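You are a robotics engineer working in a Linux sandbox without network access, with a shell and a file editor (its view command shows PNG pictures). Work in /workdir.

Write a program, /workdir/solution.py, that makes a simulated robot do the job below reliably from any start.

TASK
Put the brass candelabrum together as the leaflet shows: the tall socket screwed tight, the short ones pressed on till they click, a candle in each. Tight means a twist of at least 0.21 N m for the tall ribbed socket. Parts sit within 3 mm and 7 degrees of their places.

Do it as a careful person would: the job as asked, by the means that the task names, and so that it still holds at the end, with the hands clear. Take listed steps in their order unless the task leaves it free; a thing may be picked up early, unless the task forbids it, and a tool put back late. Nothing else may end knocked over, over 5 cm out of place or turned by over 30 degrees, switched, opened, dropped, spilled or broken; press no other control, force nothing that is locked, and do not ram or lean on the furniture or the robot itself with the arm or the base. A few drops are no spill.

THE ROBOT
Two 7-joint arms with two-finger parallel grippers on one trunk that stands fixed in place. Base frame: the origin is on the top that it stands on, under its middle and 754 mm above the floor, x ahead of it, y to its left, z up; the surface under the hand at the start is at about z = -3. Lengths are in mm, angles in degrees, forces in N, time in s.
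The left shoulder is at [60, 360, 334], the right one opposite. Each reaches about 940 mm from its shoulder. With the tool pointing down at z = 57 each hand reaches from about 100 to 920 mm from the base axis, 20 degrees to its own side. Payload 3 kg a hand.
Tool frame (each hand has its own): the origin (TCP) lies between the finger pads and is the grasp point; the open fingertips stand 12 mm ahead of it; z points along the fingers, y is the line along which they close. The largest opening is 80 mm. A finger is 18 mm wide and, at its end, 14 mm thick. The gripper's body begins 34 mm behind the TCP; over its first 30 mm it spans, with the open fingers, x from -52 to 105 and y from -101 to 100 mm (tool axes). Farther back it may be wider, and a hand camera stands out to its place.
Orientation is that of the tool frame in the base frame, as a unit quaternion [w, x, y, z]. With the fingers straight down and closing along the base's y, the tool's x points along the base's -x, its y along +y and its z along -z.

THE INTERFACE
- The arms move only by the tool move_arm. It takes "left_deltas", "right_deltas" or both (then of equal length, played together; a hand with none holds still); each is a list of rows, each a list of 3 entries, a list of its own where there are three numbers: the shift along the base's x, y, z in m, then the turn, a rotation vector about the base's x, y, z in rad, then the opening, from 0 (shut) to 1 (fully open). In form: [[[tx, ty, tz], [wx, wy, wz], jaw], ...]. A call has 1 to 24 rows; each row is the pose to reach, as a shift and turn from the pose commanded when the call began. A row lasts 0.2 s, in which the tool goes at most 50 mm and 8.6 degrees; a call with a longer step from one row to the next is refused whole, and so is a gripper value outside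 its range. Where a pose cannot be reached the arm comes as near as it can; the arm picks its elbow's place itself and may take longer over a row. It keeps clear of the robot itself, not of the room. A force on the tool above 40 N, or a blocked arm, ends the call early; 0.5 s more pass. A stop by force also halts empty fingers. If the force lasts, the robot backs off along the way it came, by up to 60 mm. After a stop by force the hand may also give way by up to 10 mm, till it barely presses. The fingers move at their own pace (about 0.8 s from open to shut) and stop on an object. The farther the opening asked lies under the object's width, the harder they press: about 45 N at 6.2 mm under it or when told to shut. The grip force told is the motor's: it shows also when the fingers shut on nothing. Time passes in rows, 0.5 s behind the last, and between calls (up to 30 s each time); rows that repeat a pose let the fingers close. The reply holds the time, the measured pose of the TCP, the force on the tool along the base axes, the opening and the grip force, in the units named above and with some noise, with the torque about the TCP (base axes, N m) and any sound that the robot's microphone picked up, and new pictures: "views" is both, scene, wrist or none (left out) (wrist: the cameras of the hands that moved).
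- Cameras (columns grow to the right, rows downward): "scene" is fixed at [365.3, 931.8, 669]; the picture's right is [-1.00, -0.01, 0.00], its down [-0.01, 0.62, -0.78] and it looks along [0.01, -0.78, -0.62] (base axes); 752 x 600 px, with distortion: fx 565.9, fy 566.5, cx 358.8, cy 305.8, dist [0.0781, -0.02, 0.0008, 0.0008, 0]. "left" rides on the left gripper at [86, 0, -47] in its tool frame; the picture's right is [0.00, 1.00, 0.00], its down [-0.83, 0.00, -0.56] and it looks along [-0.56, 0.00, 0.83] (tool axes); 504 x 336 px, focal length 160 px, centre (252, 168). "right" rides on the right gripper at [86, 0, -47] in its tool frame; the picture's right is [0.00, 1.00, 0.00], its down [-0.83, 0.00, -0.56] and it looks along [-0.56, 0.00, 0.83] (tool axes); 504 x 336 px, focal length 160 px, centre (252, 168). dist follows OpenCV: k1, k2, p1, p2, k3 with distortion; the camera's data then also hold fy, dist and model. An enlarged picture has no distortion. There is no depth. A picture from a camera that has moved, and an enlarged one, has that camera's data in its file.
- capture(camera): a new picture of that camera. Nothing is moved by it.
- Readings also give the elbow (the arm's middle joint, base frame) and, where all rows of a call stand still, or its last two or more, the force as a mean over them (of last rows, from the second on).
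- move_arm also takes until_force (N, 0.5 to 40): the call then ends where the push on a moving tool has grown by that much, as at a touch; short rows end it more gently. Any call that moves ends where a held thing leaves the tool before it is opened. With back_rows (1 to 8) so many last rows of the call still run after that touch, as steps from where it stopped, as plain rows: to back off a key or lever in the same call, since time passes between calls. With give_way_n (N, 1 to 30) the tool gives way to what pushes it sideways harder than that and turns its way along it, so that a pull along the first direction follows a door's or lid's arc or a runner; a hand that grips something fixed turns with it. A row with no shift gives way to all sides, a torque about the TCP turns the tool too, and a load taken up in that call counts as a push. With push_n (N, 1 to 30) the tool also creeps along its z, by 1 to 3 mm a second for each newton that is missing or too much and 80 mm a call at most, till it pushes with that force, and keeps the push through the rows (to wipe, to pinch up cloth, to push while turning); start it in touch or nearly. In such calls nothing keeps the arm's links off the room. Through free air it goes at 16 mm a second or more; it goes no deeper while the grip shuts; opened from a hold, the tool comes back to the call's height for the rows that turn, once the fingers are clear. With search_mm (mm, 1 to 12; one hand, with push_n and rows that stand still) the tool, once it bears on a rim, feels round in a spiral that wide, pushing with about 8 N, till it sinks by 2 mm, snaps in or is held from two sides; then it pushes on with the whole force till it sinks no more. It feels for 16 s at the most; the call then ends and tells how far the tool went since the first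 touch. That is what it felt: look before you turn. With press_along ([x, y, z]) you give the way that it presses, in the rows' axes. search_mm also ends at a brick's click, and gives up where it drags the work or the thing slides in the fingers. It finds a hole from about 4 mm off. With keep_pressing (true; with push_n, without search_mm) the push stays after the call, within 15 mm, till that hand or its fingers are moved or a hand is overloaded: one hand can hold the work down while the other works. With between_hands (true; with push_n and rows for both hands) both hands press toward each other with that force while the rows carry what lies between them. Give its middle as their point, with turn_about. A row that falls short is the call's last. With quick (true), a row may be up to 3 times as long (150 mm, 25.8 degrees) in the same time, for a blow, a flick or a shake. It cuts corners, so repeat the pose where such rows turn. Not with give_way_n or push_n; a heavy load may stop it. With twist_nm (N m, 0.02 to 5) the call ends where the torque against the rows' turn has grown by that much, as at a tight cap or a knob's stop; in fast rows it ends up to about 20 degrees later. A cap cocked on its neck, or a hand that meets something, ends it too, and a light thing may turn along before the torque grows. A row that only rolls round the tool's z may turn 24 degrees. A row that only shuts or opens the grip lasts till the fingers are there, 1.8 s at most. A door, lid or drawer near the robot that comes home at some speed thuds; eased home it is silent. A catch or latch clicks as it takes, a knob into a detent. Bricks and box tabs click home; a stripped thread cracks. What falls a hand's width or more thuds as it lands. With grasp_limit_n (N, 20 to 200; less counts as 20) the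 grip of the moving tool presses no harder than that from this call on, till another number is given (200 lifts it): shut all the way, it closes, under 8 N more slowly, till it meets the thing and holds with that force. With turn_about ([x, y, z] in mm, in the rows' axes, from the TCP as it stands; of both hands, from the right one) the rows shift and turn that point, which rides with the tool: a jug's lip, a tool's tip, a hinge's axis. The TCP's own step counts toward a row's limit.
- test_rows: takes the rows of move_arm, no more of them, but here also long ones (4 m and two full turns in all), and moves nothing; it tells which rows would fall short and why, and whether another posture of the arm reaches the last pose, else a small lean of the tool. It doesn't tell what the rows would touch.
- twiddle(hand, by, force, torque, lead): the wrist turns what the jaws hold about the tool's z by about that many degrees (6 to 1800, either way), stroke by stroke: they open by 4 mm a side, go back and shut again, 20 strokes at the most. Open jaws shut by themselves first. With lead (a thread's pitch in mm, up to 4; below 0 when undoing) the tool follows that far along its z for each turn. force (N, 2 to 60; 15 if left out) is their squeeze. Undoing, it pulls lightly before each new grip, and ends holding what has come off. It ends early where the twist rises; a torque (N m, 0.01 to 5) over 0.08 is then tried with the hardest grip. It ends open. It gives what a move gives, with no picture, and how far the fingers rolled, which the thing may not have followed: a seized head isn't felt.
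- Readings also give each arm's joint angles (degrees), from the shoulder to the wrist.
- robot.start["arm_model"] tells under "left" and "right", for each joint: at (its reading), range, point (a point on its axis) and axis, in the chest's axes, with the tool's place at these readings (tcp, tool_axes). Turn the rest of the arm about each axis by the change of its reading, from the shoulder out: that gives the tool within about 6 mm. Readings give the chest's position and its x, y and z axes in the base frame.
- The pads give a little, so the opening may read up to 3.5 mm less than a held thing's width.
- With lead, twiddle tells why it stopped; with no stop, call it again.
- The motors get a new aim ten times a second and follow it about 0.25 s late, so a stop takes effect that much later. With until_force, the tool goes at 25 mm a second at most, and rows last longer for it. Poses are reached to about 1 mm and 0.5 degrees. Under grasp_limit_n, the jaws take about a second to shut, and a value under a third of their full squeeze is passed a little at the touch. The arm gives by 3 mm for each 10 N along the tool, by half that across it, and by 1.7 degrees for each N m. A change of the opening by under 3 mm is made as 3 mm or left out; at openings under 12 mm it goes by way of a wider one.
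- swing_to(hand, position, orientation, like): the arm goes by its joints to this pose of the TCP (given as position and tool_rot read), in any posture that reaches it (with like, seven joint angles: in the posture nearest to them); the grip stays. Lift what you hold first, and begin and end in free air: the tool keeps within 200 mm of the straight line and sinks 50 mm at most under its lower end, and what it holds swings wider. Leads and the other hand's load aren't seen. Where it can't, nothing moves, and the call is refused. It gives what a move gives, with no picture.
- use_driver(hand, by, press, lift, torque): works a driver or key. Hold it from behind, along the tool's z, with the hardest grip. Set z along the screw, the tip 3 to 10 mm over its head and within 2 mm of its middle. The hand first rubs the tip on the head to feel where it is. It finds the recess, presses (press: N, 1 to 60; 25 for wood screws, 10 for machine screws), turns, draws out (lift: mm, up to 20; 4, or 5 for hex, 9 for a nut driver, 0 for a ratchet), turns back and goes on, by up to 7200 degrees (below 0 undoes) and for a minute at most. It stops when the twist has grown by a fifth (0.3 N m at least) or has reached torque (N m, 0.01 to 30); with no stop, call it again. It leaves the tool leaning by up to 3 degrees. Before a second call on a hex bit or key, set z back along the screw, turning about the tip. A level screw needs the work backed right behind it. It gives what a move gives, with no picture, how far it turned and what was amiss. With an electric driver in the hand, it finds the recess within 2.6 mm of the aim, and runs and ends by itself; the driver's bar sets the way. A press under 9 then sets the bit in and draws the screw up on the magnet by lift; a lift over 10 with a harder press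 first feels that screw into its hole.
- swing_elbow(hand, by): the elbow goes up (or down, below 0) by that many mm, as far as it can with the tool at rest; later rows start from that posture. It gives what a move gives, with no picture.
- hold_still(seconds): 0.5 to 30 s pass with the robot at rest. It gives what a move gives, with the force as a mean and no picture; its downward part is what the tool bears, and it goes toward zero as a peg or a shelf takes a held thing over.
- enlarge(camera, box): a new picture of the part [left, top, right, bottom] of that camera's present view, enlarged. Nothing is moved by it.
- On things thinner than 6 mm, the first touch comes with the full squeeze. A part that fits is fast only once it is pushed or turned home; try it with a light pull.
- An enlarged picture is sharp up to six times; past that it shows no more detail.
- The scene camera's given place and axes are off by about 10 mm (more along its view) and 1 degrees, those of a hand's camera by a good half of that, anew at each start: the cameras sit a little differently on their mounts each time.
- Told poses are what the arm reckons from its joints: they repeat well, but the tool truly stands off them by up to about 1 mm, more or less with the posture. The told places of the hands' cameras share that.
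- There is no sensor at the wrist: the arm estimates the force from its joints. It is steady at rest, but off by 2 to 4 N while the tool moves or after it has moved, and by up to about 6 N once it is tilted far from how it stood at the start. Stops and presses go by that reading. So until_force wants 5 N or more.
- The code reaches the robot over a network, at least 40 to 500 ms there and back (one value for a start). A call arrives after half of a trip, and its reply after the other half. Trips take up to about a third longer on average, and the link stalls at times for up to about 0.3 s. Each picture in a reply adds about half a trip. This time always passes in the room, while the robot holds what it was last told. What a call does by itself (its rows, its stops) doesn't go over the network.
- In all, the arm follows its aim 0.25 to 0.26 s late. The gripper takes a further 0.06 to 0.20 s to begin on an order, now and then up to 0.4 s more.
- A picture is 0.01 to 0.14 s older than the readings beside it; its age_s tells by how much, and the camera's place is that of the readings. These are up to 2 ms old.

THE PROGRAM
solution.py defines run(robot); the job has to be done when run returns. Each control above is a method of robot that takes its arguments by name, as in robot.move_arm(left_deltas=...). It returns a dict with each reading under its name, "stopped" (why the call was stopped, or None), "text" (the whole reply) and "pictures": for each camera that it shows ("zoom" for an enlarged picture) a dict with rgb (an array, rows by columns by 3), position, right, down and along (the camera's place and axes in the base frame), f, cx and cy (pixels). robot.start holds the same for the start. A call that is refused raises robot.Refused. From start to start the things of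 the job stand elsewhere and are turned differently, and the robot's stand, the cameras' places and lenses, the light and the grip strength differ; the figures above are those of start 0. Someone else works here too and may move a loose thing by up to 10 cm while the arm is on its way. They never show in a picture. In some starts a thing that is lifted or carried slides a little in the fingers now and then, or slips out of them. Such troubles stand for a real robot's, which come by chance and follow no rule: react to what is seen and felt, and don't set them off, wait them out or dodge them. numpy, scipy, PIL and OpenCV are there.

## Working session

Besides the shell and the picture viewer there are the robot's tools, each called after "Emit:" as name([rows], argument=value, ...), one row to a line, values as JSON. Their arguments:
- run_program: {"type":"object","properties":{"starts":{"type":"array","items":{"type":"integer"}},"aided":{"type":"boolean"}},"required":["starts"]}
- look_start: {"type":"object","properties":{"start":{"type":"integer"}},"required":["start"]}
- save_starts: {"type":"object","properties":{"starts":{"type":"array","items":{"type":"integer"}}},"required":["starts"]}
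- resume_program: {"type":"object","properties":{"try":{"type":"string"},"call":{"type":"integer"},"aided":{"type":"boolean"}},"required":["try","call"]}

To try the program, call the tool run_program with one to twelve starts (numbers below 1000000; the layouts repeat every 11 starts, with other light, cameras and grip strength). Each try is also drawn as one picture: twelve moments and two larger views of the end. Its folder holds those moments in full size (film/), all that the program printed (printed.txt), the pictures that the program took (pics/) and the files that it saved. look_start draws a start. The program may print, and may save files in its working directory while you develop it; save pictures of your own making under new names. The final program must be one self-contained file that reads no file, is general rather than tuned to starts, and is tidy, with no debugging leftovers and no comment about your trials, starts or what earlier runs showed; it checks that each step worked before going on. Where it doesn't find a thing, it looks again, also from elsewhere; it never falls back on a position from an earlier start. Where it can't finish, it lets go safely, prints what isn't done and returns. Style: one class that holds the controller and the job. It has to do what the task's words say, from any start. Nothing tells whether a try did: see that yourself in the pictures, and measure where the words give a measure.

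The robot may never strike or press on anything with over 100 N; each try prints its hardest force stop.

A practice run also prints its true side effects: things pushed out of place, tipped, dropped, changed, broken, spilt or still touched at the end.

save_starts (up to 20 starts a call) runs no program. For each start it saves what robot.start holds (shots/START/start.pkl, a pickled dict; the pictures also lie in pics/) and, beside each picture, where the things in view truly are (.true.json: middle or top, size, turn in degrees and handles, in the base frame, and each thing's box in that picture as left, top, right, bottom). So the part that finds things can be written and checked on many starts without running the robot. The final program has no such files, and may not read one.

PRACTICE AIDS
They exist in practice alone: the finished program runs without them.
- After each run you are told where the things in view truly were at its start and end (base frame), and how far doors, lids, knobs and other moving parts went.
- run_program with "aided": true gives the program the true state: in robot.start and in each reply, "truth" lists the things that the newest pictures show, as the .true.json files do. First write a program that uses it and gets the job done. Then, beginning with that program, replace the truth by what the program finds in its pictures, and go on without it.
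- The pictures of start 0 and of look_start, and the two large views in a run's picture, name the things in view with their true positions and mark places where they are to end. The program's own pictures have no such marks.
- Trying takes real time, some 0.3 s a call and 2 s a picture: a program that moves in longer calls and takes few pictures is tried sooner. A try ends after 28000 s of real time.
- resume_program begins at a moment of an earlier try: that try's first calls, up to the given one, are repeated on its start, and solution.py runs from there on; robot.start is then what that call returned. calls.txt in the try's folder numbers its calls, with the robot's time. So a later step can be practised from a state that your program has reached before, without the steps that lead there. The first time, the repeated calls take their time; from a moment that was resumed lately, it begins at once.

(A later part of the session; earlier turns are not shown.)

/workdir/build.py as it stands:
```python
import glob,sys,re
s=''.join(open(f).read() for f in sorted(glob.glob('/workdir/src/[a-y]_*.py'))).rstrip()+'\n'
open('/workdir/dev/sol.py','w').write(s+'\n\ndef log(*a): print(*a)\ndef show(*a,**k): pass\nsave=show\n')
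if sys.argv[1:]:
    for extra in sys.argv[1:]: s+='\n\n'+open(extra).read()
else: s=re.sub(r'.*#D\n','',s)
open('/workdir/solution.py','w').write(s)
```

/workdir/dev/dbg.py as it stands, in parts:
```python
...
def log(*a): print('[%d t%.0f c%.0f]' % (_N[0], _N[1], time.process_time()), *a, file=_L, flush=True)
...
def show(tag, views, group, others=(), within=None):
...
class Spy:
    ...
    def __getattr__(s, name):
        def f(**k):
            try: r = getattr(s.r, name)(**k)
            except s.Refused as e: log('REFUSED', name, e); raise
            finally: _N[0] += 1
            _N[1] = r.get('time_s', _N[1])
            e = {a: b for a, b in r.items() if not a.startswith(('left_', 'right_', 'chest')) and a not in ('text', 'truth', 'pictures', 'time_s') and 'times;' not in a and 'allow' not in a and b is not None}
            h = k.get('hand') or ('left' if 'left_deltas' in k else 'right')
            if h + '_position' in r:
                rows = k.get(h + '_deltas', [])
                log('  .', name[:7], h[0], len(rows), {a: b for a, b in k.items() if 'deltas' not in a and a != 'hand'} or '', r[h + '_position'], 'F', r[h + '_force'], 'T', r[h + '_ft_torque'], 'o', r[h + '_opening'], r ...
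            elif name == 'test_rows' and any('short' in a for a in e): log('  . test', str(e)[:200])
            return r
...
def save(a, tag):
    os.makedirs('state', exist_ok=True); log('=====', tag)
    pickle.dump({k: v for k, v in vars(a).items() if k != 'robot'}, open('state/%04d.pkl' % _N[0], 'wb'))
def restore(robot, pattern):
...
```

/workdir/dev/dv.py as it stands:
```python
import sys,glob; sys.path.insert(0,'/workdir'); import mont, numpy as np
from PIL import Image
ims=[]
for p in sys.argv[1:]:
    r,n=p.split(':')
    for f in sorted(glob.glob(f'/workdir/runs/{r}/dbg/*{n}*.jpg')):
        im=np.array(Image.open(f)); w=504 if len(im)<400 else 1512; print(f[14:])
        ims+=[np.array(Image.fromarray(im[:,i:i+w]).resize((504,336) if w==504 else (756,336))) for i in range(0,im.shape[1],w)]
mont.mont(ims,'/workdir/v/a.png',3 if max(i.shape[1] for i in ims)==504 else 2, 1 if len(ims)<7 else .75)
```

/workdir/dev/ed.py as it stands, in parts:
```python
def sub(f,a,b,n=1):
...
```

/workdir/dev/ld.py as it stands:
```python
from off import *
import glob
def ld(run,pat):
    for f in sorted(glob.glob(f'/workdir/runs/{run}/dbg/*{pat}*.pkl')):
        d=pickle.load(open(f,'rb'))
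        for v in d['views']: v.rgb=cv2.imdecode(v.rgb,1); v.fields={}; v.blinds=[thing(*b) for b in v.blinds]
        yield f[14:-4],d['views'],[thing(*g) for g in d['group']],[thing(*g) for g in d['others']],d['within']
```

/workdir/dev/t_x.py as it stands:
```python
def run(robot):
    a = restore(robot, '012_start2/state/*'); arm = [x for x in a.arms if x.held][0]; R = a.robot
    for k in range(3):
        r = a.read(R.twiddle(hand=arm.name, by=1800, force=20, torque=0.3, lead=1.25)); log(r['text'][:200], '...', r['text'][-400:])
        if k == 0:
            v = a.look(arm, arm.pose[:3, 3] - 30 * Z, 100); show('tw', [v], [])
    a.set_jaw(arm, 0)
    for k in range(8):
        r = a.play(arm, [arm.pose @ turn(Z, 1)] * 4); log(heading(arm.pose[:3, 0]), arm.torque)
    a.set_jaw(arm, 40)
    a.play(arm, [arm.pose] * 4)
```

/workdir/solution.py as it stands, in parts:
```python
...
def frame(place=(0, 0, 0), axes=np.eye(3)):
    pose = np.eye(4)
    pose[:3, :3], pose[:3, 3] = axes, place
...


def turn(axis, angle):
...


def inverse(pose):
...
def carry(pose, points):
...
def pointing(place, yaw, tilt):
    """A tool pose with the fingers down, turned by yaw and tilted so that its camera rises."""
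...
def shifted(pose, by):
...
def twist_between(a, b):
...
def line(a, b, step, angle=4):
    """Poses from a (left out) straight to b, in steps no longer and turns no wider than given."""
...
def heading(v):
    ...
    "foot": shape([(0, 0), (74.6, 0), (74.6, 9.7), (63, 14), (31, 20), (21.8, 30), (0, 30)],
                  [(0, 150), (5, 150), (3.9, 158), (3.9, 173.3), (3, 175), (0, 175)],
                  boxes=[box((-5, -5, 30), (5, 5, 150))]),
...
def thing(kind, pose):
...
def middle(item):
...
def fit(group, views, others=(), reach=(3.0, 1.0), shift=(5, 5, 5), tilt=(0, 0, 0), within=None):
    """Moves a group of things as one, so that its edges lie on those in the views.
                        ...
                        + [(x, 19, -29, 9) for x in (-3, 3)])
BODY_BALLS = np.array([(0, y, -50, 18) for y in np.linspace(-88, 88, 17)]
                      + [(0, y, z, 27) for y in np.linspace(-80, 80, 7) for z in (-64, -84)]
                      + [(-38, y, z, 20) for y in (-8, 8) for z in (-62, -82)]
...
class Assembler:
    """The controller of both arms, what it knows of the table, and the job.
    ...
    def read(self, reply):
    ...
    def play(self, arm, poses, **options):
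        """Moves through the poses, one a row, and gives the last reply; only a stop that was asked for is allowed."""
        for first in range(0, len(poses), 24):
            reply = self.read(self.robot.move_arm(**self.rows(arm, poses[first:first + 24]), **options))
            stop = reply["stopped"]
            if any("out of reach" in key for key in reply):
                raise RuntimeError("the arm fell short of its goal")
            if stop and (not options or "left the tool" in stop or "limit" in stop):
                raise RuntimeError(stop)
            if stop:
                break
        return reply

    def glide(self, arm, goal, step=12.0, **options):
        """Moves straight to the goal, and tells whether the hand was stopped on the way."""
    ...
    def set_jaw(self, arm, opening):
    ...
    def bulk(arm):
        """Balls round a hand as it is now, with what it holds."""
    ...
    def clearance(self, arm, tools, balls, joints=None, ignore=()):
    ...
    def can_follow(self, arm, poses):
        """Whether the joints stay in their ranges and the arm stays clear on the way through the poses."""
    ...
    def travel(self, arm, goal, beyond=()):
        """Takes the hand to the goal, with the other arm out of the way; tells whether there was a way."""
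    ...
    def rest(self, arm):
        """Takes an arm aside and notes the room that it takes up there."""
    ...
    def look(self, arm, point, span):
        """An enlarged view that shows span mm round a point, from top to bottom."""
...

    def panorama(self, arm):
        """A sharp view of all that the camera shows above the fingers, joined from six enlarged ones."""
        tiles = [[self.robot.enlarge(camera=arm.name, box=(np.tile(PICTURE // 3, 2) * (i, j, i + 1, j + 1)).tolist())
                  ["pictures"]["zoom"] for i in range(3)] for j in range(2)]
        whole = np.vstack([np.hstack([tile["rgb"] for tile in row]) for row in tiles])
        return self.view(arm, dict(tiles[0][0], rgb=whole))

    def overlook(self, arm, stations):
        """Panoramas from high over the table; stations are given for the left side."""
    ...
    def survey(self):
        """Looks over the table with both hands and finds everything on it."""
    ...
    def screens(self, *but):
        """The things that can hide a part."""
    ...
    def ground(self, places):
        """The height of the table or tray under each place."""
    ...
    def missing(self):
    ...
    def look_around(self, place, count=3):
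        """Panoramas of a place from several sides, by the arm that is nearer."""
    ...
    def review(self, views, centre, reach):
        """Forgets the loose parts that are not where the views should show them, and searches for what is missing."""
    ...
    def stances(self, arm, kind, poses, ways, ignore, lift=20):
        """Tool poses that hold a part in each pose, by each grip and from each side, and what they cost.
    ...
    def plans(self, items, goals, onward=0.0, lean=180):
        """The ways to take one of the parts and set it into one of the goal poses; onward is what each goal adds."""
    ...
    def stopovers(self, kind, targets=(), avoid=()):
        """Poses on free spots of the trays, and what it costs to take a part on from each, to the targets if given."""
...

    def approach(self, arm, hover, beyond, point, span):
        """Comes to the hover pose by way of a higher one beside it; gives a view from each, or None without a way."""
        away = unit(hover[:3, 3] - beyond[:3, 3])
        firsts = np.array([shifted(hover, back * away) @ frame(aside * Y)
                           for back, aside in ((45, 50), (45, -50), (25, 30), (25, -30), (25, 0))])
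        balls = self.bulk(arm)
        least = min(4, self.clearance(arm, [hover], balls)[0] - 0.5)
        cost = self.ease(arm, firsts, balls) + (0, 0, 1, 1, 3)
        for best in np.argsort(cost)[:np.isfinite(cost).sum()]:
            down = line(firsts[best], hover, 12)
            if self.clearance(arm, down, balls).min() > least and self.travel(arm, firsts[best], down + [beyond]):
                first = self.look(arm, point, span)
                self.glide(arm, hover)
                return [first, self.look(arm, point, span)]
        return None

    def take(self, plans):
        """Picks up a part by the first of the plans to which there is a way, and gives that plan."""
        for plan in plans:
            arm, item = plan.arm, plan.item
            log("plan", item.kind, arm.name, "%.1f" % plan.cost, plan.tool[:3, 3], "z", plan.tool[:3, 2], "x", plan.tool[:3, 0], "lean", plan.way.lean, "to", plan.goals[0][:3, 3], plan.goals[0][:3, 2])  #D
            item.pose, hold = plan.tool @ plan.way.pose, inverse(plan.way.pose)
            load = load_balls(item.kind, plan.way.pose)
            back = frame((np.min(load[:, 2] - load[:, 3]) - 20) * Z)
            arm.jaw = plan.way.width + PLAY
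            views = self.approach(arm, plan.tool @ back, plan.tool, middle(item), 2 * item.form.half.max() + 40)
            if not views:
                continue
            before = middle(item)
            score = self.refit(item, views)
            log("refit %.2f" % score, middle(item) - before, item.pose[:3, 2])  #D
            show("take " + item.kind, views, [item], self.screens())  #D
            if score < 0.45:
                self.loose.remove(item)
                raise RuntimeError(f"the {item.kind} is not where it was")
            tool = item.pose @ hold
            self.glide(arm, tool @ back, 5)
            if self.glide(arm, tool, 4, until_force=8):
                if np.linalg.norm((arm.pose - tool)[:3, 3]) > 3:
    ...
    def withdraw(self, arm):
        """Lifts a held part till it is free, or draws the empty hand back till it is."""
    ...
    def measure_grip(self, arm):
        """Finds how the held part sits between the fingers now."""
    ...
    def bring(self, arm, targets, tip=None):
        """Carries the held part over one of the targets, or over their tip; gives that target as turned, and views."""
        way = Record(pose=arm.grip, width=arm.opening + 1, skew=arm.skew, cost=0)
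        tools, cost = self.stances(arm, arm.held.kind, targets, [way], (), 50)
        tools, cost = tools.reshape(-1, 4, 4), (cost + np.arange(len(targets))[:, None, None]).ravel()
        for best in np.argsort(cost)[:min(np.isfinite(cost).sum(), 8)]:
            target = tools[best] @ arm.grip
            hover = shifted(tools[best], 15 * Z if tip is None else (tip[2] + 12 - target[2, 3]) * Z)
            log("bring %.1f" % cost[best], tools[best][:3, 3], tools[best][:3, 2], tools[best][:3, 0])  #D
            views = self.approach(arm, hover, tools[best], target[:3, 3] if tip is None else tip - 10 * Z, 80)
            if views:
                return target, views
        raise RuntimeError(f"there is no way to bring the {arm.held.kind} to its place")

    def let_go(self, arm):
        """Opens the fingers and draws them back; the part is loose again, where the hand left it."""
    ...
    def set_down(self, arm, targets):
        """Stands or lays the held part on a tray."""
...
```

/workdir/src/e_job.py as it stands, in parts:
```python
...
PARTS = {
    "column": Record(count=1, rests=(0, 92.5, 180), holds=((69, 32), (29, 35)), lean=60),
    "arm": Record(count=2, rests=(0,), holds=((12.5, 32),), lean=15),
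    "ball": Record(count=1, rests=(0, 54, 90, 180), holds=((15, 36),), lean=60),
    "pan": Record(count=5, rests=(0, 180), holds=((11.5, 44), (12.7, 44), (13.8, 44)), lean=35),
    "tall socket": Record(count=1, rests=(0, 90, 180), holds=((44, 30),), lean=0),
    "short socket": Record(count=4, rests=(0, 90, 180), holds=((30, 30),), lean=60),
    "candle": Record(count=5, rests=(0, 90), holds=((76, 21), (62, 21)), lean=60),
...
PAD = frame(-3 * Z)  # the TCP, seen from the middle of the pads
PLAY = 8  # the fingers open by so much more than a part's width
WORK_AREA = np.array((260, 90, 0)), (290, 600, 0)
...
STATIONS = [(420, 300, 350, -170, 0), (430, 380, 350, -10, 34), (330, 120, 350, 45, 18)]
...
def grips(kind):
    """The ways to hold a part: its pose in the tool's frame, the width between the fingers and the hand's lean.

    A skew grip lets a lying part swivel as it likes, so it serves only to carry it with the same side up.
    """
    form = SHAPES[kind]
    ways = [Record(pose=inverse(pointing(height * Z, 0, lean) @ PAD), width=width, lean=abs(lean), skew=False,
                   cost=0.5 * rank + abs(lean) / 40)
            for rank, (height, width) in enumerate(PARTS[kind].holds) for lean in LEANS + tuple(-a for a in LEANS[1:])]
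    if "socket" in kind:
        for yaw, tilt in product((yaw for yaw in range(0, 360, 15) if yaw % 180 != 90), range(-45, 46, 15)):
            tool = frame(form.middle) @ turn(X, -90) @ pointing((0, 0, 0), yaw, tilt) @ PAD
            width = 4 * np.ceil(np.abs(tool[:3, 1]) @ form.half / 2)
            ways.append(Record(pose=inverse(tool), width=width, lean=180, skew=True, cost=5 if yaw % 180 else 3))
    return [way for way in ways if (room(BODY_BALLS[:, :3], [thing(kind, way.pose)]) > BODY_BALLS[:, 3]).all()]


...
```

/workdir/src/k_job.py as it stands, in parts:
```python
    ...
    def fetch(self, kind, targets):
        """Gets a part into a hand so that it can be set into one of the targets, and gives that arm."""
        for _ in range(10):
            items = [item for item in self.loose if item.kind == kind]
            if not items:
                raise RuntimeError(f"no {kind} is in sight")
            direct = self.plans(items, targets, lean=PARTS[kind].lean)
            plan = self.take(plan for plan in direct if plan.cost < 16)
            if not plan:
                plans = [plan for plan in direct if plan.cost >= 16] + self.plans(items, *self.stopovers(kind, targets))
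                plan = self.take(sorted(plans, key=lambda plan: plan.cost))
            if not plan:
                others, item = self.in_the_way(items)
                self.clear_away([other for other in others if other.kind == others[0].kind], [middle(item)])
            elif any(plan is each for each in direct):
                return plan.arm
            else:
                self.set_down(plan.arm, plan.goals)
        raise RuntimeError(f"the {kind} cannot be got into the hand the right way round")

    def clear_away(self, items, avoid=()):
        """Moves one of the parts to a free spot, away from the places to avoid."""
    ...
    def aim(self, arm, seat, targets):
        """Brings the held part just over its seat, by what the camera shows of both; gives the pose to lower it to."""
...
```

View /workdir/v/a.png

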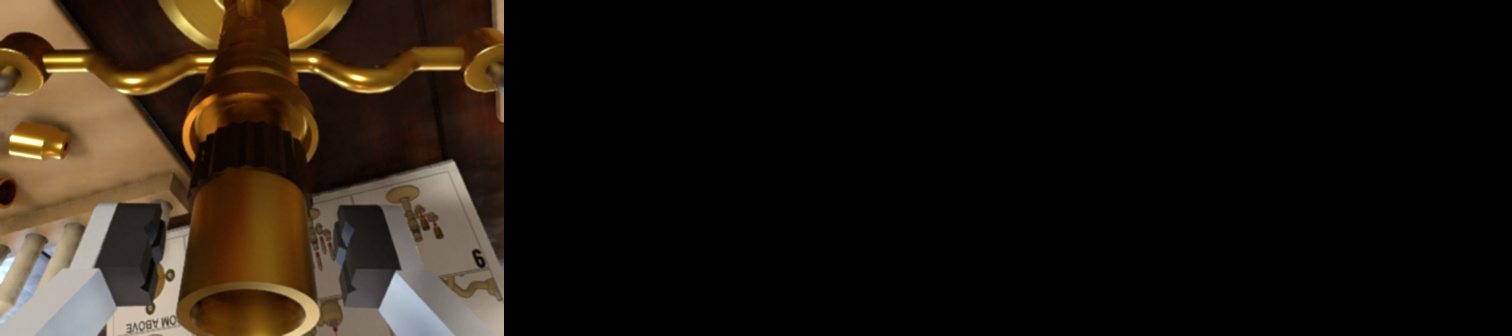

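```bash
cd /workdir
python3 - <<'E'
import sys; sys.path.insert(0,'dev')
from ed import sub
sub('b_','[(0, 150), (5, 150), (3.9, 158)','[(0, 149), (4.9, 149), (3.9, 158)')
sub('d_','''BODY_BALLS = np.array([(0, y, -50, 18) for y in np.linspace(-88, 88, 17)]
''','''BODY_BALLS = np.array([(0, y, -49, 19) for y in np.linspace(-88, 88, 17)]
                      + [(x, y, -40, 8) for x in (-10, 10) for y in (-7, 0, 7)]
''')
sub('e_','"pan": Record(count=5, rests=(0, 180), holds=((11.5, 44), (12.7, 44), (13.8, 44)), lean=35)','"pan": Record(count=5, rests=(0, 90, 180), holds=((11.5, 44), (12.7, 44), (13.8, 44), (-4.8, 44)), lean=35)')
sub('e_','holds=((44, 30),)','holds=((44, 30), (22, 33))')
sub('e_','holds=((30, 30),)','holds=((30, 30), (23, 30))')
sub('e_','''    ways = [Record(pose=inverse(pointing(height * Z, 0, lean) @ PAD), width''','''    pad = PAD @ frame(min(form.radius - 13.5, 0) * Z)  # a thin part lies nearer to the fingertips
    ways = [Record(pose=inverse(pointing(height * Z, 0, lean) @ pad), width''')
sub('f_','''            if any("out of reach" in key for key in reply):
                raise RuntimeError("the arm fell short of its goal")
            if stop and (not options or "left the tool" in stop or "limit" in stop):
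                raise RuntimeError(stop)
''','''            if arm.held and (arm.opening < 5 or "left the tool" in str(stop)):
                lost, arm.held = arm.held, None
                raise RuntimeError(f"the {lost.kind} slipped out of the hand")
            if any("out of reach" in key for key in reply):
                raise RuntimeError("the arm fell short of its goal")
            if stop and (not options or "limit" in stop):
                raise RuntimeError(stop)
''')
sub('g_','''    def panorama(''','''    def glances(self, arm, point, span):
        """Views of a point from a step to either side, past what the hand holds."""
        home, balls, views = arm.pose, self.bulk(arm), []
        least = min(4, self.clearance(arm, [home], balls)[0] - 0.5)
        for side in (1, -1):
            for aside, up in ((32, 0), (32, 25), (20, 25)):
                poses = line(home, shifted(home, up * Z) @ frame(side * aside * Y), 11)
                if self.clearance(arm, poses, balls).min() > least and self.can_follow(arm, poses):
                    self.play(arm, line(arm.pose, home, 11) * bool(views) + poses)
                    views.append(self.look(arm, point, span))
                    break
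        self.glide(arm, home)
        return views if len(views) == 2 else views + [self.look(arm, point, span)]

    def panorama(''')
sub('j_','''    def approach(self, arm, hover, beyond, point, span):
        """Comes to the hover pose by way of a higher one beside it; gives a view from each, or None without a way."""''','''    def approach(self, arm, hover, beyond, point, span):
        """Comes to the hover pose by way of a higher one beside it; gives a view from there, or None without a way."""''')
sub('j_','''                first = self.look(arm, point, span)
                self.glide(arm, hover)
                return [first, self.look(arm, point, span)]
''','''                view = self.look(arm, point, span)
                self.glide(arm, hover)
                return view
''')
sub('j_','''            views = self.approach(arm, plan.tool @ back, plan.tool, middle(item), 2 * item.form.half.max() + 40)
            if not views:
                continue
            before = middle(item)
''','''            sight = middle(item), 2 * item.form.half.max() + 40
            first = self.approach(arm, plan.tool @ back, plan.tool, *sight)
            if not first:
                continue
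            views = [first, self.look(arm, *sight)]
''')
sub('j_','middle(item) - before,','middle(item) - sight[0],')
sub('j_','''            views = self.approach(arm, hover, tools[best], target[:3, 3] if tip is None else tip - 10 * Z, 80)
            if views:
                return target, views''','''            view = self.approach(arm, hover, tools[best], target[:3, 3] if tip is None else tip - 10 * Z, 80)
            if view:
                return target, view''')
sub('j_','as turned, and views."""','as turned, and a view."""')
sub('j_','(cost + np.arange(len(targets))[:, None, None]).ravel()','(cost + 2 * np.arange(len(targets))[:, None, None]).ravel()')
s=open('src/k_job.py').read()
s=s.replace('self.plans(items, targets, lean=PARTS[kind].lean)','self.plans(items, targets, 0.7 * np.arange(len(targets)), PARTS[kind].lean)')
a=s.index('    def aim')
s=s[:a]+'''    def aim(self, arm, seat):
        """Brings the held part just over its seat, by what the camera shows of both; gives the pose to lower it to."""
        near = seat.tip - 10 * Z, 32
        target, first = self.bring(arm, seat.targets, seat.tip)
        views = [first] + self.glances(arm, near[0], 80)
        self.measure_grip(arm)
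        for view, aside in product(views, (-1.5, 1.5)):
            view.blinds.append(thing(seat.kind, view.tool @ frame(aside * Y + X) @ arm.grip))
        group = [thing(item.kind, item.pose) for item in self.built]
        guide = group[self.built.index(seat.guide)]
        score = fit(group, views, (), (5, 2), (3, 3, 1), within=near)
        log("aim %.2f" % score, (guide.pose - seat.guide.pose)[:3, 3])  #D
        score = max(score, fit([guide], views, group, (1.5, 1), (1, 1, 0.5), within=(seat.tip, 20)))
        shift = (guide.pose - seat.guide.pose)[:3, 3]
        log("aim %.2f" % score, shift)  #D
        show("aim " + seat.kind, views, group, (), near)  #D
        if score < 0.4:
            raise RuntimeError(f"the place for the {seat.kind} is not where it was")
        return shifted(target, shift)

    def insert(self, arm, seat):
        """Lowers the held part onto its seat; a socket stops a little higher, where its thread or catch begins."""
        for attempt in range(3):
            target = self.aim(arm, seat)
            tool = target @ inverse(arm.grip)
            for over, step in ((7, 3), (3, 2)):
                self.glide(arm, shifted(tool, (seat.tip[2] - target[2, 3] + over) * Z), step)
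            log("off", twist_between(tool, arm.pose) * np.repeat((1, 57.3), 3))  #D
            self.glide(arm, shifted(tool, -Z), 2, until_force=7)
            log("end", twist_between(tool, arm.pose) * np.repeat((1, 57.3), 3))  #D
            deep = max(tool[2, 3] + 4, tool[2, 3] + (seat.tip - target[:3, 3])[2] - (2.5 if "socket" in seat.kind else 35))
            if attempt and arm.pose[2, 3] > deep:
                self.feel_in(arm)
            if arm.pose[2, 3] < deep:
                return
            self.withdraw(arm)
        raise RuntimeError(f"the {seat.kind} does not go onto its seat")

    def feel_in(self, arm):
        """Works a part that bears on a rim or a corner into its place."""
        down = dict(push_n=8, press_along=[0, 0, -1])
        self.play(arm, [arm.pose] * 4, search_mm=4, **down)
        if arm.held.kind == "arm":
            part = arm.pose @ arm.grip
            self.play(arm, [part @ turn(Z, 6 * np.sin(i * np.pi / 12)) @ inverse(arm.grip) for i in range(24)], **down)

    def screw(self, arm):
        """Screws the held socket down, till it bears more than the twist asked for without turning on."""
        for _ in range(6):
            reply = self.read(self.robot.twiddle(hand=arm.name, by=1800, force=20, torque=1.4 * TIGHT, lead=1.25))
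            if reply["stopped"]:
                self.set_jaw(arm, 0)
                idle = arm.torque[2]
                for _ in range(3):
                    self.play(arm, [arm.pose @ turn(Z, 0.7)] * 5)
                    if arm.torque[2] - idle > 1.2 * TIGHT:
                        return
        raise RuntimeError("the tall socket does not get tight")

    def press(self, arm):
        """Presses the held socket down till it clicks."""
        for force in (12, 20, 30, 30):
            reply = self.play(arm, [arm.pose] * 10, push_n=force, press_along=[0, 0, -1])
            if "click" in reply["text"]:
                return
        save(self, "stop")  #D
        raise SystemExit("the short socket does not click")

    def check(self, arm, item, seat):
        """Looks whether a part that was let go sits on its seat, and then counts it as built."""
        form = item.form
        views = self.glances(arm, carry(seat.pose, form.middle), 2 * form.half.max() + 50)
        rises = np.arange(0, max((item.pose - seat.pose)[2, 3], 0) + 12, 4)
        guesses = [thing(item.kind, shifted(seat.pose, rise * Z)) for rise in rises]
        for guess in guesses:
            guess.score = fit([guess], views, self.screens(item), (4, 2, 1), (2, 2, 1.5), (1, 1, 3))
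        best = max(guesses, key=lambda guess: guess.score + 0.03 * (guess is guesses[0]))
        log("check", np.array([g.score for g in guesses]), twist_between(seat.pose, best.pose) * np.repeat((1, 57.3), 3))  #D
        show("check " + item.kind, views, [best], self.screens(item))  #D
        item.pose = best.pose
        if best.score < 0.35 or np.linalg.norm((best.pose - seat.pose)[:3, 3]) > 4:
            save(self, "stop")  #D
            raise RuntimeError(f"the {item.kind} does not sit in its place")
        item.pose = seat.pose
        self.loose.remove(item)
        self.built.append(item)
        return item

    def add(self, kind, guide, offset, depth):
        """Sets a part at an offset from its guide, which it first meets depth mm higher; gives the part."""
        save(self, kind)  #D
        for _ in range(TRIES):
            pose = guide.pose @ offset
            seat = Record(kind=kind, guide=guide, pose=pose, tip=carry(pose, depth * Z),
                          targets=[shifted(pose, short * Z) for short in np.arange(0, np.clip(depth - 35, 1, 60), 5)])
            try:
                arm = self.fetch(kind, seat.targets)
                self.insert(arm, seat)
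                if kind == "tall socket":
                    self.screw(arm)
                elif kind == "short socket":
                    self.press(arm)
                return self.check(arm, self.let_go(arm), seat)
            except RuntimeError as trouble:
                log("TROUBLE", trouble)  #D
                save(self, "trouble")  #D
                reason = trouble
                self.recover()
        raise RuntimeError(reason)

    def free_hands(self):
        """Takes both hands off the work, and sets down what they hold."""
        for arm in self.arms:
            if not arm.held and arm.jaw < arm.opening - 3:
                self.set_jaw(arm, arm.opening + PLAY)
            if not arm.resting:
                self.withdraw(arm)
            if arm.held:
                poses, onward = self.stopovers(arm.held.kind)
                self.set_down(arm, [poses[i] for i in np.argsort(onward)])

    def recover(self):
        """Looks anew where the hand last worked, and all over the table if a part is still missing."""
        places = [arm.pose[:3, 3] for arm in self.arms if not arm.resting]
        self.free_hands()
        for place in places:
            place = np.r_[place[:2], self.ground(place)]
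            self.review(self.look_around(place), place, (170, 170, 0))
        if self.missing():
            self.review([view for arm in self.arms for view in self.overlook(arm, STATIONS)], *WORK_AREA)

    def find_square(self):
        """Finds how the foot's square stem is turned, from close by."""
        arm, near, yaws = self.arms[0], (carry(self.foot.pose, 148 * Z), 30), []
        for side in (-30, 0, 30, 60):
            tool = pointing((0, 0, 0), side, 0)
            if self.travel(arm, shifted(tool, near[0] - carry(tool, np.array((25, 0, 70))))):
                views = [self.look(arm, near[0], 50)]
                guesses = [thing("foot", frame(self.foot.pose[:3, 3]) @ turn(Z, yaw)) for yaw in range(0, 90, 10)]
                best = max(guesses, key=lambda foot: fit([foot], views, (), (3, 1, 0.6, 0.6), (2, 2, 1), (0, 0, 8), near))
                yaws.append(heading(best.pose[:3, 0]))
                show("square", views, [best], (), near)  #D
        log("square", np.array(yaws))  #D
        if not yaws:
            raise RuntimeError("the foot's stem cannot be looked at")
        mean = np.angle(np.exp(4j * np.radians(yaws)).sum(), deg=True) / 4
        self.foot.pose = frame(self.foot.pose[:3, 3]) @ turn(Z, mean + np.median((yaws - mean + 45) % 90 - 45))

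    def find_pegs(self, branches):
        """Finds how the arms have come to lie within their play on the stem."""
        arm = next(arm for arm in self.arms if not arm.resting)
        self.travel(arm, shifted(arm.pose, 50 * Z))
        views = self.glances(arm, middle(branches[0]), 260)
        for branch in branches:
            guesses = [thing("arm", branch.pose @ turn(Z, yaw)) for yaw in (-4, -2, 0, 2, 4)]
            others = [item for item in self.built if item is not branch]
            best = max(guesses, key=lambda guess: fit([guess], views, others, (3, 2, 1), (2, 2, 1), (0, 0, 2)))
            log("pegs", twist_between(branch.pose, best.pose) * np.repeat((1, 57.3), 3))  #D
            branch.pose = frame(branch.pose[:3, 3], best.pose[:3, :3])
        show("pegs", views, branches, self.built)  #D

    def make_room(self):
        """Moves away the parts that could no longer be grasped once the arms are on."""
        crown = [thing("arm", self.foot.pose @ frame(z * Z) @ turn(Z, yaw)) for z, yaw in ((100, 0), (116, 90))]
        for item in list(self.loose):
            if item.kind not in ("column", "arm") and np.linalg.norm((item.pose - self.foot.pose)[:2, 3]) < 230:
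                self.built += crown
                cost = min(self.stances(arm, item.kind, [item.pose], grips(item.kind), [item])[1].min()
                           for arm in self.arms)
                del self.built[-2:]
                if cost > 15:
                    log("make room", item.kind, middle(item), cost)  #D
                    try:
                        self.clear_away([item])
                    except RuntimeError:
                        self.recover()

    def build(self):
        """The steps of the leaflet, in its order."""
        stack = (("column", 30, 0), ("arm", 100, 0), ("arm", 116, 90), ("ball", 132, 0), ("pan", 162, 0),
                 ("tall socket", 165, 0))
        stacked = [self.add(kind, self.foot, frame(z * Z) @ turn(Z, yaw), 175 - z) for kind, z, yaw in stack]
        self.find_pegs(stacked[1:3])
        pegs = list(product(stacked[1:3], (-100, 100)))
        for branch, x in pegs:
            self.add("pan", branch, frame((x, 0, 16)), 13.5)
        sockets = [self.add("short socket", branch, frame((x, 0, 19)), 10.5) for branch, x in pegs]
        for socket in sockets + stacked[-1:]:
            self.add("candle", socket, frame((socket.form.height - 22) * Z), 22)

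    def run(self):
        self.survey()
        self.find_square()
        self.make_room()
        self.build()
        for arm in self.arms:
            self.rest(arm)


def run(robot):
    robot = Spy(robot)  #D
    Assembler(robot).run()
'''
open('src/k_job.py','w').write(s)
sub('e_','PLAY = 8 ','TIGHT = 0.21  # N m\nTRIES = 5\nPLAY = 8 ')
E
sed -i 's/^TRIES = 5/TRIES = 3/' src/e_job.py; sed -i "s/and 'times;' not in a/and not a.startswith('stopped in') and 'times;' not in a/; s/e = {a: b for a, b in r.items()/e = {a: str(b).split('; the commanded')[0].replace('the force on the tool changed by as much as was asked', 'touch') for a, b in r.items()/" dev/dbg.py; python3 build.py dev/dbg.py; python3 -m pyflakes solution.py 2>&1 | head
```

```text
python3.13: No module named pyflakes
```

Emit:
run_program(starts=[8,5,2])

```text
start 8: the program crashed; ended at 1081 s after 693 calls; force stops 0; side effects: branch cup3 is still touched; picture: runs/014_start8/film.png
truly, at the start (base frame, mm): candelabrum foot middle [263.0, 109.0, 86.0], turned -109.0 degrees; tall column middle [262.0, 530.0, 44.0], turned 55.0 degrees; brass ball middle [202.0, 529.0, 24.0], turned -2.0 degrees; curved arm middle [422.0, 411.0, 24.0], turned -96.0 degrees; curved arm middle [360.0, 417.0, 24.0], turned -96.0 degrees; drip pan middle [295.0, 449.0, 13.0], turned -96.0 degrees; short candle middle [371.0, -52.0, 59.0], turned -96.0 degrees; drip pan middle [288.0, 374.0, 13.0], turned -96.0 degrees; short candle middle [366.0, -104.0, 59.0], turned -96.0 degrees; drip pan middle [189.0, 433.0, 13.0], turned -10.0 degrees; short candle middle [360.0, -156.0, 59.0], turned -96.0 degrees; drip pan middle [226.0, 291.0, 12.0], turned -50.0 degrees; short candle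 middle [355.0, -207.0, 59.0], turned -96.0 degrees; short candle middle [350.0, -259.0, 59.0], turned -96.0 degrees; tall ribbed socket middle [253.0, -68.0, 25.0], turned 89.0 degrees; short socket middle [310.0, -72.0, 24.0], turned -148.0 degrees
truly, at the end (base frame, mm): candelabrum foot middle [263.0, 109.0, 86.0], turned -109.0 degrees; tall column middle [263.0, 109.0, 64.0], turned 2.0 degrees; brass ball middle [263.0, 109.0, 146.0], turned -135.0 degrees; curved arm middle [263.0, 109.0, 130.0], turned 70.0 degrees; curved arm middle [263.0, 109.0, 114.0], turned -18.0 degrees; drip pan middle [358.0, 79.0, 119.0], turned -159.0 degrees; short candle middle [371.0, -52.0, 59.0], turned -96.0 degrees; drip pan middle [263.0, 110.0, 165.0], turned -25.0 degrees; short candle middle [366.0, -104.0, 59.0], turned -96.0 degrees; drip pan middle [297.0, 204.0, 135.0], turned 15.0 degrees; short candle middle [360.0, -156.0, 59.0], turned -96.0 degrees; short candle middle [355.0, -207.0, 59.0], turned -96.0 degrees; drip pan middle [167.0, 140.0, 119.0], turned -17.0 degrees; short candle middle [350.0, -259.0, 59.0], turned -96.0 degrees; tall ribbed socket middle [263.0, 109.0, 192.0], turned 75.0 degrees; short socket middle [308.0, -70.0, 24.0], turned 120.0 degrees
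the short socket does not click

start 5: the program crashed; ended at 806 s after 482 calls; force stops 0; side effects: none; picture: runs/014_start5/film.png
truly, at the start (base frame, mm): candelabrum foot middle [365.0, 78.0, 85.0], turned 157.0 degrees; tall column middle [241.0, 575.0, 32.0], turned 125.0 degrees; brass ball middle [328.0, 565.0, 15.0], turned -15.0 degrees; curved arm middle [477.0, 358.0, 22.0], turned -102.0 degrees; curved arm middle [398.0, 304.0, 22.0], turned 80.0 degrees; drip pan middle [428.0, 506.0, 12.0], turned -110.0 degrees; short candle middle [374.0, -86.0, 57.0], turned -102.0 degrees; drip pan middle [339.0, 337.0, 12.0], turned -102.0 degrees; short candle middle [363.0, -137.0, 57.0], turned -102.0 degrees; drip pan middle [269.0, 440.0, 12.0], turned 44.0 degrees; short candle middle [352.0, -188.0, 57.0], turned -102.0 degrees; drip pan middle [263.0, 359.0, 12.0], turned 39.0 degrees; short candle middle [342.0, -239.0, 57.0], turned -102.0 degrees; drip pan middle [95.0, -85.0, 2.0], turned 19.0 degrees; short candle middle [331.0, -289.0, 57.0], turned -102.0 degrees; tall ribbed socket middle [248.0, -84.0, 24.0], turned 166.0 degrees
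truly, at the end (base frame, mm): candelabrum foot middle [365.0, 78.0, 85.0], turned 157.0 degrees; brass ball middle [365.0, 78.0, 144.0], turned -103.0 degrees; curved arm middle [366.0, 78.0, 128.0], turned 68.0 degrees; curved arm middle [365.0, 78.0, 112.0], turned -22.0 degrees; drip pan middle [366.0, 78.0, 163.0], turned -79.0 degrees; short candle middle [374.0, -86.0, 57.0], turned -102.0 degrees; drip pan middle [328.0, -15.0, 133.0], turned -125.0 degrees; short candle middle [363.0, -137.0, 57.0], turned -102.0 degrees; drip pan middle [269.0, 440.0, 12.0], turned 44.0 degrees; short candle middle [352.0, -188.0, 57.0], turned -102.0 degrees; short candle middle [342.0, -239.0, 57.0], turned -102.0 degrees; drip pan middle [457.0, 40.0, 117.0], turned 41.0 degrees; short candle middle [331.0, -289.0, 57.0], turned -102.0 degrees; tall ribbed socket middle [365.0, 78.0, 190.0], turned -18.0 degrees; short socket middle [121.0, -217.0, 22.0], turned 80.0 degrees; brass parts board middle [375.0, 380.0, 2.0], turned -102.0 degrees
Traceback (most recent call last):
  File "solution.py", line 1299, in add
    arm = self.fetch(kind, seat.targets)
  File "solution.py", line 1183, in fetch
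    plan = self.take(plan for plan in direct if plan.cost < 16)
  File "solution.py", line 1088, in take
    first = self.approach(arm, plan.tool @ back, plan.tool, *sight)
  File "solution.py", line 1074, in approach
    self.glide(arm, hover)
    ~~~~~~~~~~^^^^^^^^^^^^
  File "solution.py", line 671, in glide
    return bool(self.play(arm, line(arm.pose, goal, step), **options)["stopped"])
                ~~~~~~~~~^^^^^^^^^^^^^^^^^^^^^^^^^^^^^^^^^^^^^^^^^^^^
  File "solution.py", line 662, in play
    raise RuntimeError("the arm fell short of its goal")
RuntimeError: the arm fell short of its goal

During handling of the above exception, another exception occurred:

Traceback (most recent call last):
  File "solution.py", line 1404, in run
    Assembler(robot).run()
    ~~~~~~~~~~~~~~~~~~~~^^
  File "solution.py", line 1397, in run
    self.build()
    ~~~~~~~~~~^^
  File "solution.py", line 1388, in build
    self.add("pan", branch, frame((x, 0, 16)), 13.5)
    ~~~~~~~~^^^^^^^^^^^^^^^^^^^^^^^^^^^^^^^^^^^^^^^^
  File "solution.py", line 1310, in add
    self.recover()
    ~~~~~~~~~~~~^^
  File "solution.py", line 1327, in recover
    self.free_hands()
    ~~~~~~~~~~~~~~~^^
  File "solution.py", line 1319, in free_hands
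    self.withdraw(arm)
    ~~~~~~~~~~~~~^^^^^
  File "solution.py", line 1119, in withdraw
    self.glide(arm, poses[np.argmax(self.clearance(arm, poses, balls) > 8)], 8)
    ~~~~~~~~~~^^^^^^^^^^^^^^^^^^^^^^^^^^^^^^^^^^^^^^^^^^^^^^^^^^^^^^^^^^^^^^^^^
  File "solution.py", line 671, in glide
    return bool(self.play(arm, line(arm.pose, goal, step), **options)["stopped"])
                ~~~~~~~~~^^^^^^^^^^^^^^^^^^^^^^^^^^^^^^^^^^^^^^^^^^^^
  File "solution.py", line 662, in play
    raise RuntimeError("the arm fell short of its goal")
RuntimeError: the arm fell short of its goal

start 2: the program crashed; ended at 865 s after 757 calls; force stops 0; side effects: branch cup1 is still touched; picture: runs/014_start2/film.png
truly, at the start (base frame, mm): candelabrum foot middle [234.0, 93.0, 83.0], turned 156.0 degrees; tall column middle [319.0, 476.0, 41.0], turned -95.0 degrees; brass ball middle [226.0, 554.0, 13.0], turned 176.0 degrees; curved arm middle [445.0, 365.0, 20.0], turned -95.0 degrees; curved arm middle [384.0, 370.0, 20.0], turned -95.0 degrees; drip pan middle [213.0, 322.0, 10.0], turned -122.0 degrees; short candle middle [401.0, -99.0, 56.0], turned -95.0 degrees; drip pan middle [312.0, 326.0, 10.0], turned -95.0 degrees; short candle middle [397.0, -151.0, 56.0], turned -95.0 degrees; drip pan middle [240.0, 463.0, 10.0], turned 169.0 degrees; short candle middle [392.0, -202.0, 56.0], turned -95.0 degrees; drip pan middle [286.0, 237.0, 8.0], turned -147.0 degrees; short candle middle [388.0, -254.0, 56.0], turned -95.0 degrees; drip pan middle [201.0, -150.0, 10.0], turned 73.0 degrees; short candle middle [383.0, -306.0, 56.0], turned -95.0 degrees; tall ribbed socket middle [337.0, -113.0, 22.0], turned -173.0 degrees
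truly, at the end (base frame, mm): candelabrum foot middle [234.0, 92.0, 83.0], turned 156.0 degrees; tall column middle [234.0, 92.0, 61.0], turned -149.0 degrees; curved arm middle [234.0, 92.0, 126.0], turned -114.0 degrees; curved arm middle [234.0, 92.0, 110.0], turned -25.0 degrees; drip pan middle [143.0, 134.0, 116.0], turned 93.0 degrees; short candle middle [401.0, -99.0, 56.0], turned -95.0 degrees; drip pan middle [234.0, 93.0, 162.0], turned -59.0 degrees; short candle middle [397.0, -151.0, 56.0], turned -95.0 degrees; drip pan middle [194.0, 1.0, 132.0], turned 70.0 degrees; short candle middle [392.0, -202.0, 56.0], turned -95.0 degrees; drip pan middle [275.0, 184.0, 132.0], turned -106.0 degrees; short candle middle [388.0, -254.0, 56.0], turned -95.0 degrees; drip pan middle [324.0, 50.0, 116.0], turned 154.0 degrees; short candle middle [383.0, -306.0, 56.0], turned -95.0 degrees; tall ribbed socket middle [234.0, 92.0, 188.0], turned -92.0 degrees; short socket middle [143.0, 134.0, 134.0], turned -139.0 degrees
the short socket does not click
```

```bash
cd /workdir; for s in 2 8; do echo "--- $s"; grep "=====\|TROUBLE\|make room\|pegs\|square\|gone" runs/014_start$s/log.txt | cut -c1-100 | tr '\n' ' '; echo; grep "plan\|bring" runs/014_start$s/log.txt | tail -2; tail -8 runs/014_start$s/log.txt | cut -c1-330; done; echo --- 5; grep "=====\|TROUBLE\|make room\|pegs\|square\|gone" runs/014_start5/log.txt | cut -c1-100| tr '\n' ' '; echo; tail -10 runs/014_start5/log.txt | cut -c1-300
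```

```text
--- 2
[75 t91 c50] square [66.61 67.53 64.79 65.56] [75 t91 c51] ===== column [111 t144 c55] ===== arm [147 t193 c57] ===== arm [182 t236 c59] ===== ball [237 t314 c66] ===== pan [274 t363 c69] ===== tall socket [339 t550 c77] pegs [ 0.46 -0.7   0.32  0.    0.   -0.9 ] [339 t550 c77] pegs [-0.03 -0.37 -0.58 -0.    0.    0.16] [339 t550 c77] ===== pan [555 t609 c85] ===== pan [593 t658 c87] ===== pan [626 t694 c89] ===== pan [650 t735 c100] TROUBLE the pan is not where it was [650 t735 c100] ===== trouble [708 t786 c103] ===== short socket [757 t865 c112] ===== stop 
[728 t823 c112] plan short socket left 13.7 [463.13 460.18  21.18] z [-0.58  0.58 -0.57] x [-0.41  0.41  0.82] lean 35 to [142.95 134.68 113.56] [ 0. -0.  1.]
[737 t834 c112] bring 7.1 [142.17 134.05 146.36] [ 0.37  0.44 -0.82] [-0.53 -0.62 -0.58]
[752 t852 c112] off [-0.31 -0.27 13.4   0.15 -0.13  0.07]
[753 t854 c112]   . move_ar l 8 {'until_force': 7} [142.5, 134.1, 153.2] F [-3.3, 0.4, 3.9] T [-0.36, -0.34, -0.29] o 29.4 43.0 [  94  -18  -10  168  -31   61 -201] {'stopped': 'stopped in row 6 (left hand): touch'}
[753 t854 c112] end [-0.01 -0.17  6.8  -0.1  -0.01  0.26]
[754 t857 c112]   . move_ar l 10 {'push_n': 12, 'press_along': [0, 0, -1]} [142.5, 134.0, 152.9] F [-2.8, 1.9, 10.8] T [-0.25, -0.32, -0.28] o 29.4 43.3 [  94  -18  -10  168  -31   61 -201] 
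[755 t859 c112]   . move_ar l 10 {'push_n': 20, 'press_along': [0, 0, -1]} [142.7, 134.0, 151.2] F [-2.1, 4.5, 18.8] T [-0.23, -0.34, -0.3] o 29.4 43.1 [  94  -17  -10  167  -31   61 -201] 
[756 t862 c112]   . move_ar l 10 {'push_n': 30, 'press_along': [0, 0, -1]} [142.6, 134.1, 146.8] F [0.7, 8.6, 32.1] T [-0.33, -0.13, -0.21] o 29.4 43.3 [  94  -16  -10  168  -31   60 -201] {'heard': 'snap'}
[757 t865 c112]   . move_ar l 10 {'push_n': 30, 'press_along': [0, 0, -1]} [142.6, 134.1, 146.7] F [1.5, 6.9, 26.8] T [-0.36, -0.16, -0.18] o 29.4 42.9 [  94  -16  -10  168  -31   60 -201] 
[757 t865 c112] ===== stop
--- 8
[73 t98 c53] square [66.75 72.76 69.58 70.74] [73 t98 c54] ===== column [83 t115 c56] TROUBLE the column slipped out of the hand [83 t115 c56] ===== trouble [145 t191 c60] ===== arm [182 t246 c62] ===== arm [219 t300 c64] ===== ball [231 t321 c65] TROUBLE the ball slipped out of the hand [231 t321 c65] ===== trouble [294 t394 c68] ===== pan [343 t445 c72] ===== tall socket [433 t686 c84] pegs [ 0.28 -0.21 -0.3   0.   -0.    2.14] [433 t686 c85] pegs [-0.01 -0.38 -0.53  0.   -0.    0.11] [433 t686 c85] ===== pan [470 t738 c87] ===== pan [505 t780 c88] ===== pan [521 t830 c101] TROUBLE the pan slipped out of the hand [521 t830 c101] ===== trouble [586 t909 c104] ===== pan [643 t1002 c117] ===== short socket [693 t1081 c119] ===== stop 
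[657 t1032 c118] bring 5.9 [166.84 138.3  149.8 ] [ 0.24  0.75 -0.62] [-0.19 -0.59 -0.79]
[674 t1055 c118] bring 5.0 [166.31 137.64 149.3 ] [ 0.24  0.75 -0.62] [-0.19 -0.59 -0.79]
[688 t1069 c119] off [-0.52 -0.28 13.69  0.09 -0.05  0.03]
[689 t1071 c119]   . move_ar l 8 {'until_force': 7} [167.0, 137.7, 155.2] F [1.4, -1.9, 1.3] T [-0.24, 0.06, 0.31] o 29.4 31.7 [ -12   53   89  149  -51  108 -160] {'stopped': 'stopped in row 7 (left hand): touch'}
[689 t1071 c119] end [-0.32 -0.08  5.49 -0.06 -0.03  0.02]
[690 t1073 c119]   . move_ar l 10 {'push_n': 12, 'press_along': [0, 0, -1]} [167.2, 137.6, 155.0] F [1.4, -0.4, 8.1] T [-0.18, -0.02, 0.24] o 29.4 32.2 [ -12   53   89  149  -51  108 -160] 
[691 t1076 c119]   . move_ar l 10 {'push_n': 20, 'press_along': [0, 0, -1]} [167.0, 137.4, 152.7] F [1.8, 1.7, 18.8] T [-0.24, 0.03, 0.29] o 29.4 31.8 [ -12   53   88  149  -51  108 -160] 
[692 t1079 c119]   . move_ar l 10 {'push_n': 30, 'press_along': [0, 0, -1]} [167.0, 137.5, 149.6] F [1.2, 4.1, 29.9] T [-0.21, -0.04, 0.3] o 29.4 32.4 [ -11   53   88  149  -51  107 -160] {'heard': 'snap'}
[693 t1081 c119]   . move_ar l 10 {'push_n': 30, 'press_along': [0, 0, -1]} [166.9, 137.5, 149.6] F [1.2, 4.7, 30.2] T [-0.4, -0.04, 0.34] o 29.4 32.3 [ -11   53   88  149  -52  107 -160] 
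[693 t1081 c119] ===== stop
--- 5
[72 t103 c58] square [ 67.13 -21.15  66.07 -21.95] [72 t103 c60] ===== column [108 t164 c62] ===== arm [144 t220 c64] ===== arm [180 t273 c66] ===== ball [213 t319 c67] ===== pan [246 t359 c70] ===== tall socket [334 t600 c86] pegs [-0.71  0.86 -1.04  0.    0.    0.08] [334 t600 c86] pegs [-0.75  0.63 -1.31 -0.    0.    0.43] [334 t600 c86] ===== pan [365 t636 c88] ===== pan [403 t691 c90] ===== pan [411 t711 c90] TROUBLE the pan is not where it was [411 t711 c90] ===== trouble [476 t795 c94] ===== pan [481 t805 c95] TROUBLE the arm fell short of its goal [481 t805 c95] ===== trouble 
[476 t795 c94]   . move_ar r 3  [327.0, -15.0, 172.6] F [-1.4, 0.0, -0.3] T [-0.01, 0.12, -0.02] o 51.5 0.0 [ 42  -3  10 149   1  33 -46] 
[476 t795 c94] check [0.8  0.8  0.37] [-0.36 -0.42 -0.17 -0.24  0.12  0.  ]
[476 t795 c94] ===== pan
[476 t795 c95] plan pan right 10.1 [268.54 438.64  23.49] z [ 0.15  0.55 -0.82] x [0.21 0.79 0.57] lean 35 to [402.76 170.56 128.74] [0. 0. 1.]
[478 t802 c95]   . move_ar r 24  [318.5, 366.6, 133.4] F [0.3, -0.4, -1.3] T [0.34, 0.18, 0.05] o 51.5 0.1 [  58   45   12   96  -22    8 -158] 
[479 t803 c95]   . move_ar r 2  [305.9, 386.4, 81.6] F [1.1, -0.7, -0.2] T [0.27, 0.23, 0.11] o 51.5 0.0 [  62   53    9   90  -25    3 -165] 
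[481 t805 c95]   . move_ar r 6  [270.0, 420.7, 46.9] F [0.1, -0.8, 0.4] T [0.45, -0.05, 0.09] o 51.5 0.1 [  68   61    6   80  -25    4 -161] {'right hand out of reach, approached as far as the arm can': "row 6 (row 6: the arm would meet the robot's body; short by 7.0 mm and 0.0 degrees)"}
[481 t805 c95] TROUBLE the arm fell short of its goal
[481 t805 c95] ===== trouble
[482 t806 c95]   . move_ar r 3  [269.3, 418.5, 50.0] F [0.1, 0.0, 1.5] T [0.3, 0.19, 0.04] o 51.5 0.1 [  68   60    5   81  -25    4 -161] {'right hand out of reach, approached as far as the arm can': "row 1 (row 1: the arm would meet the robot's body; short by 3.0 mm and 0.0 degrees)"}
```

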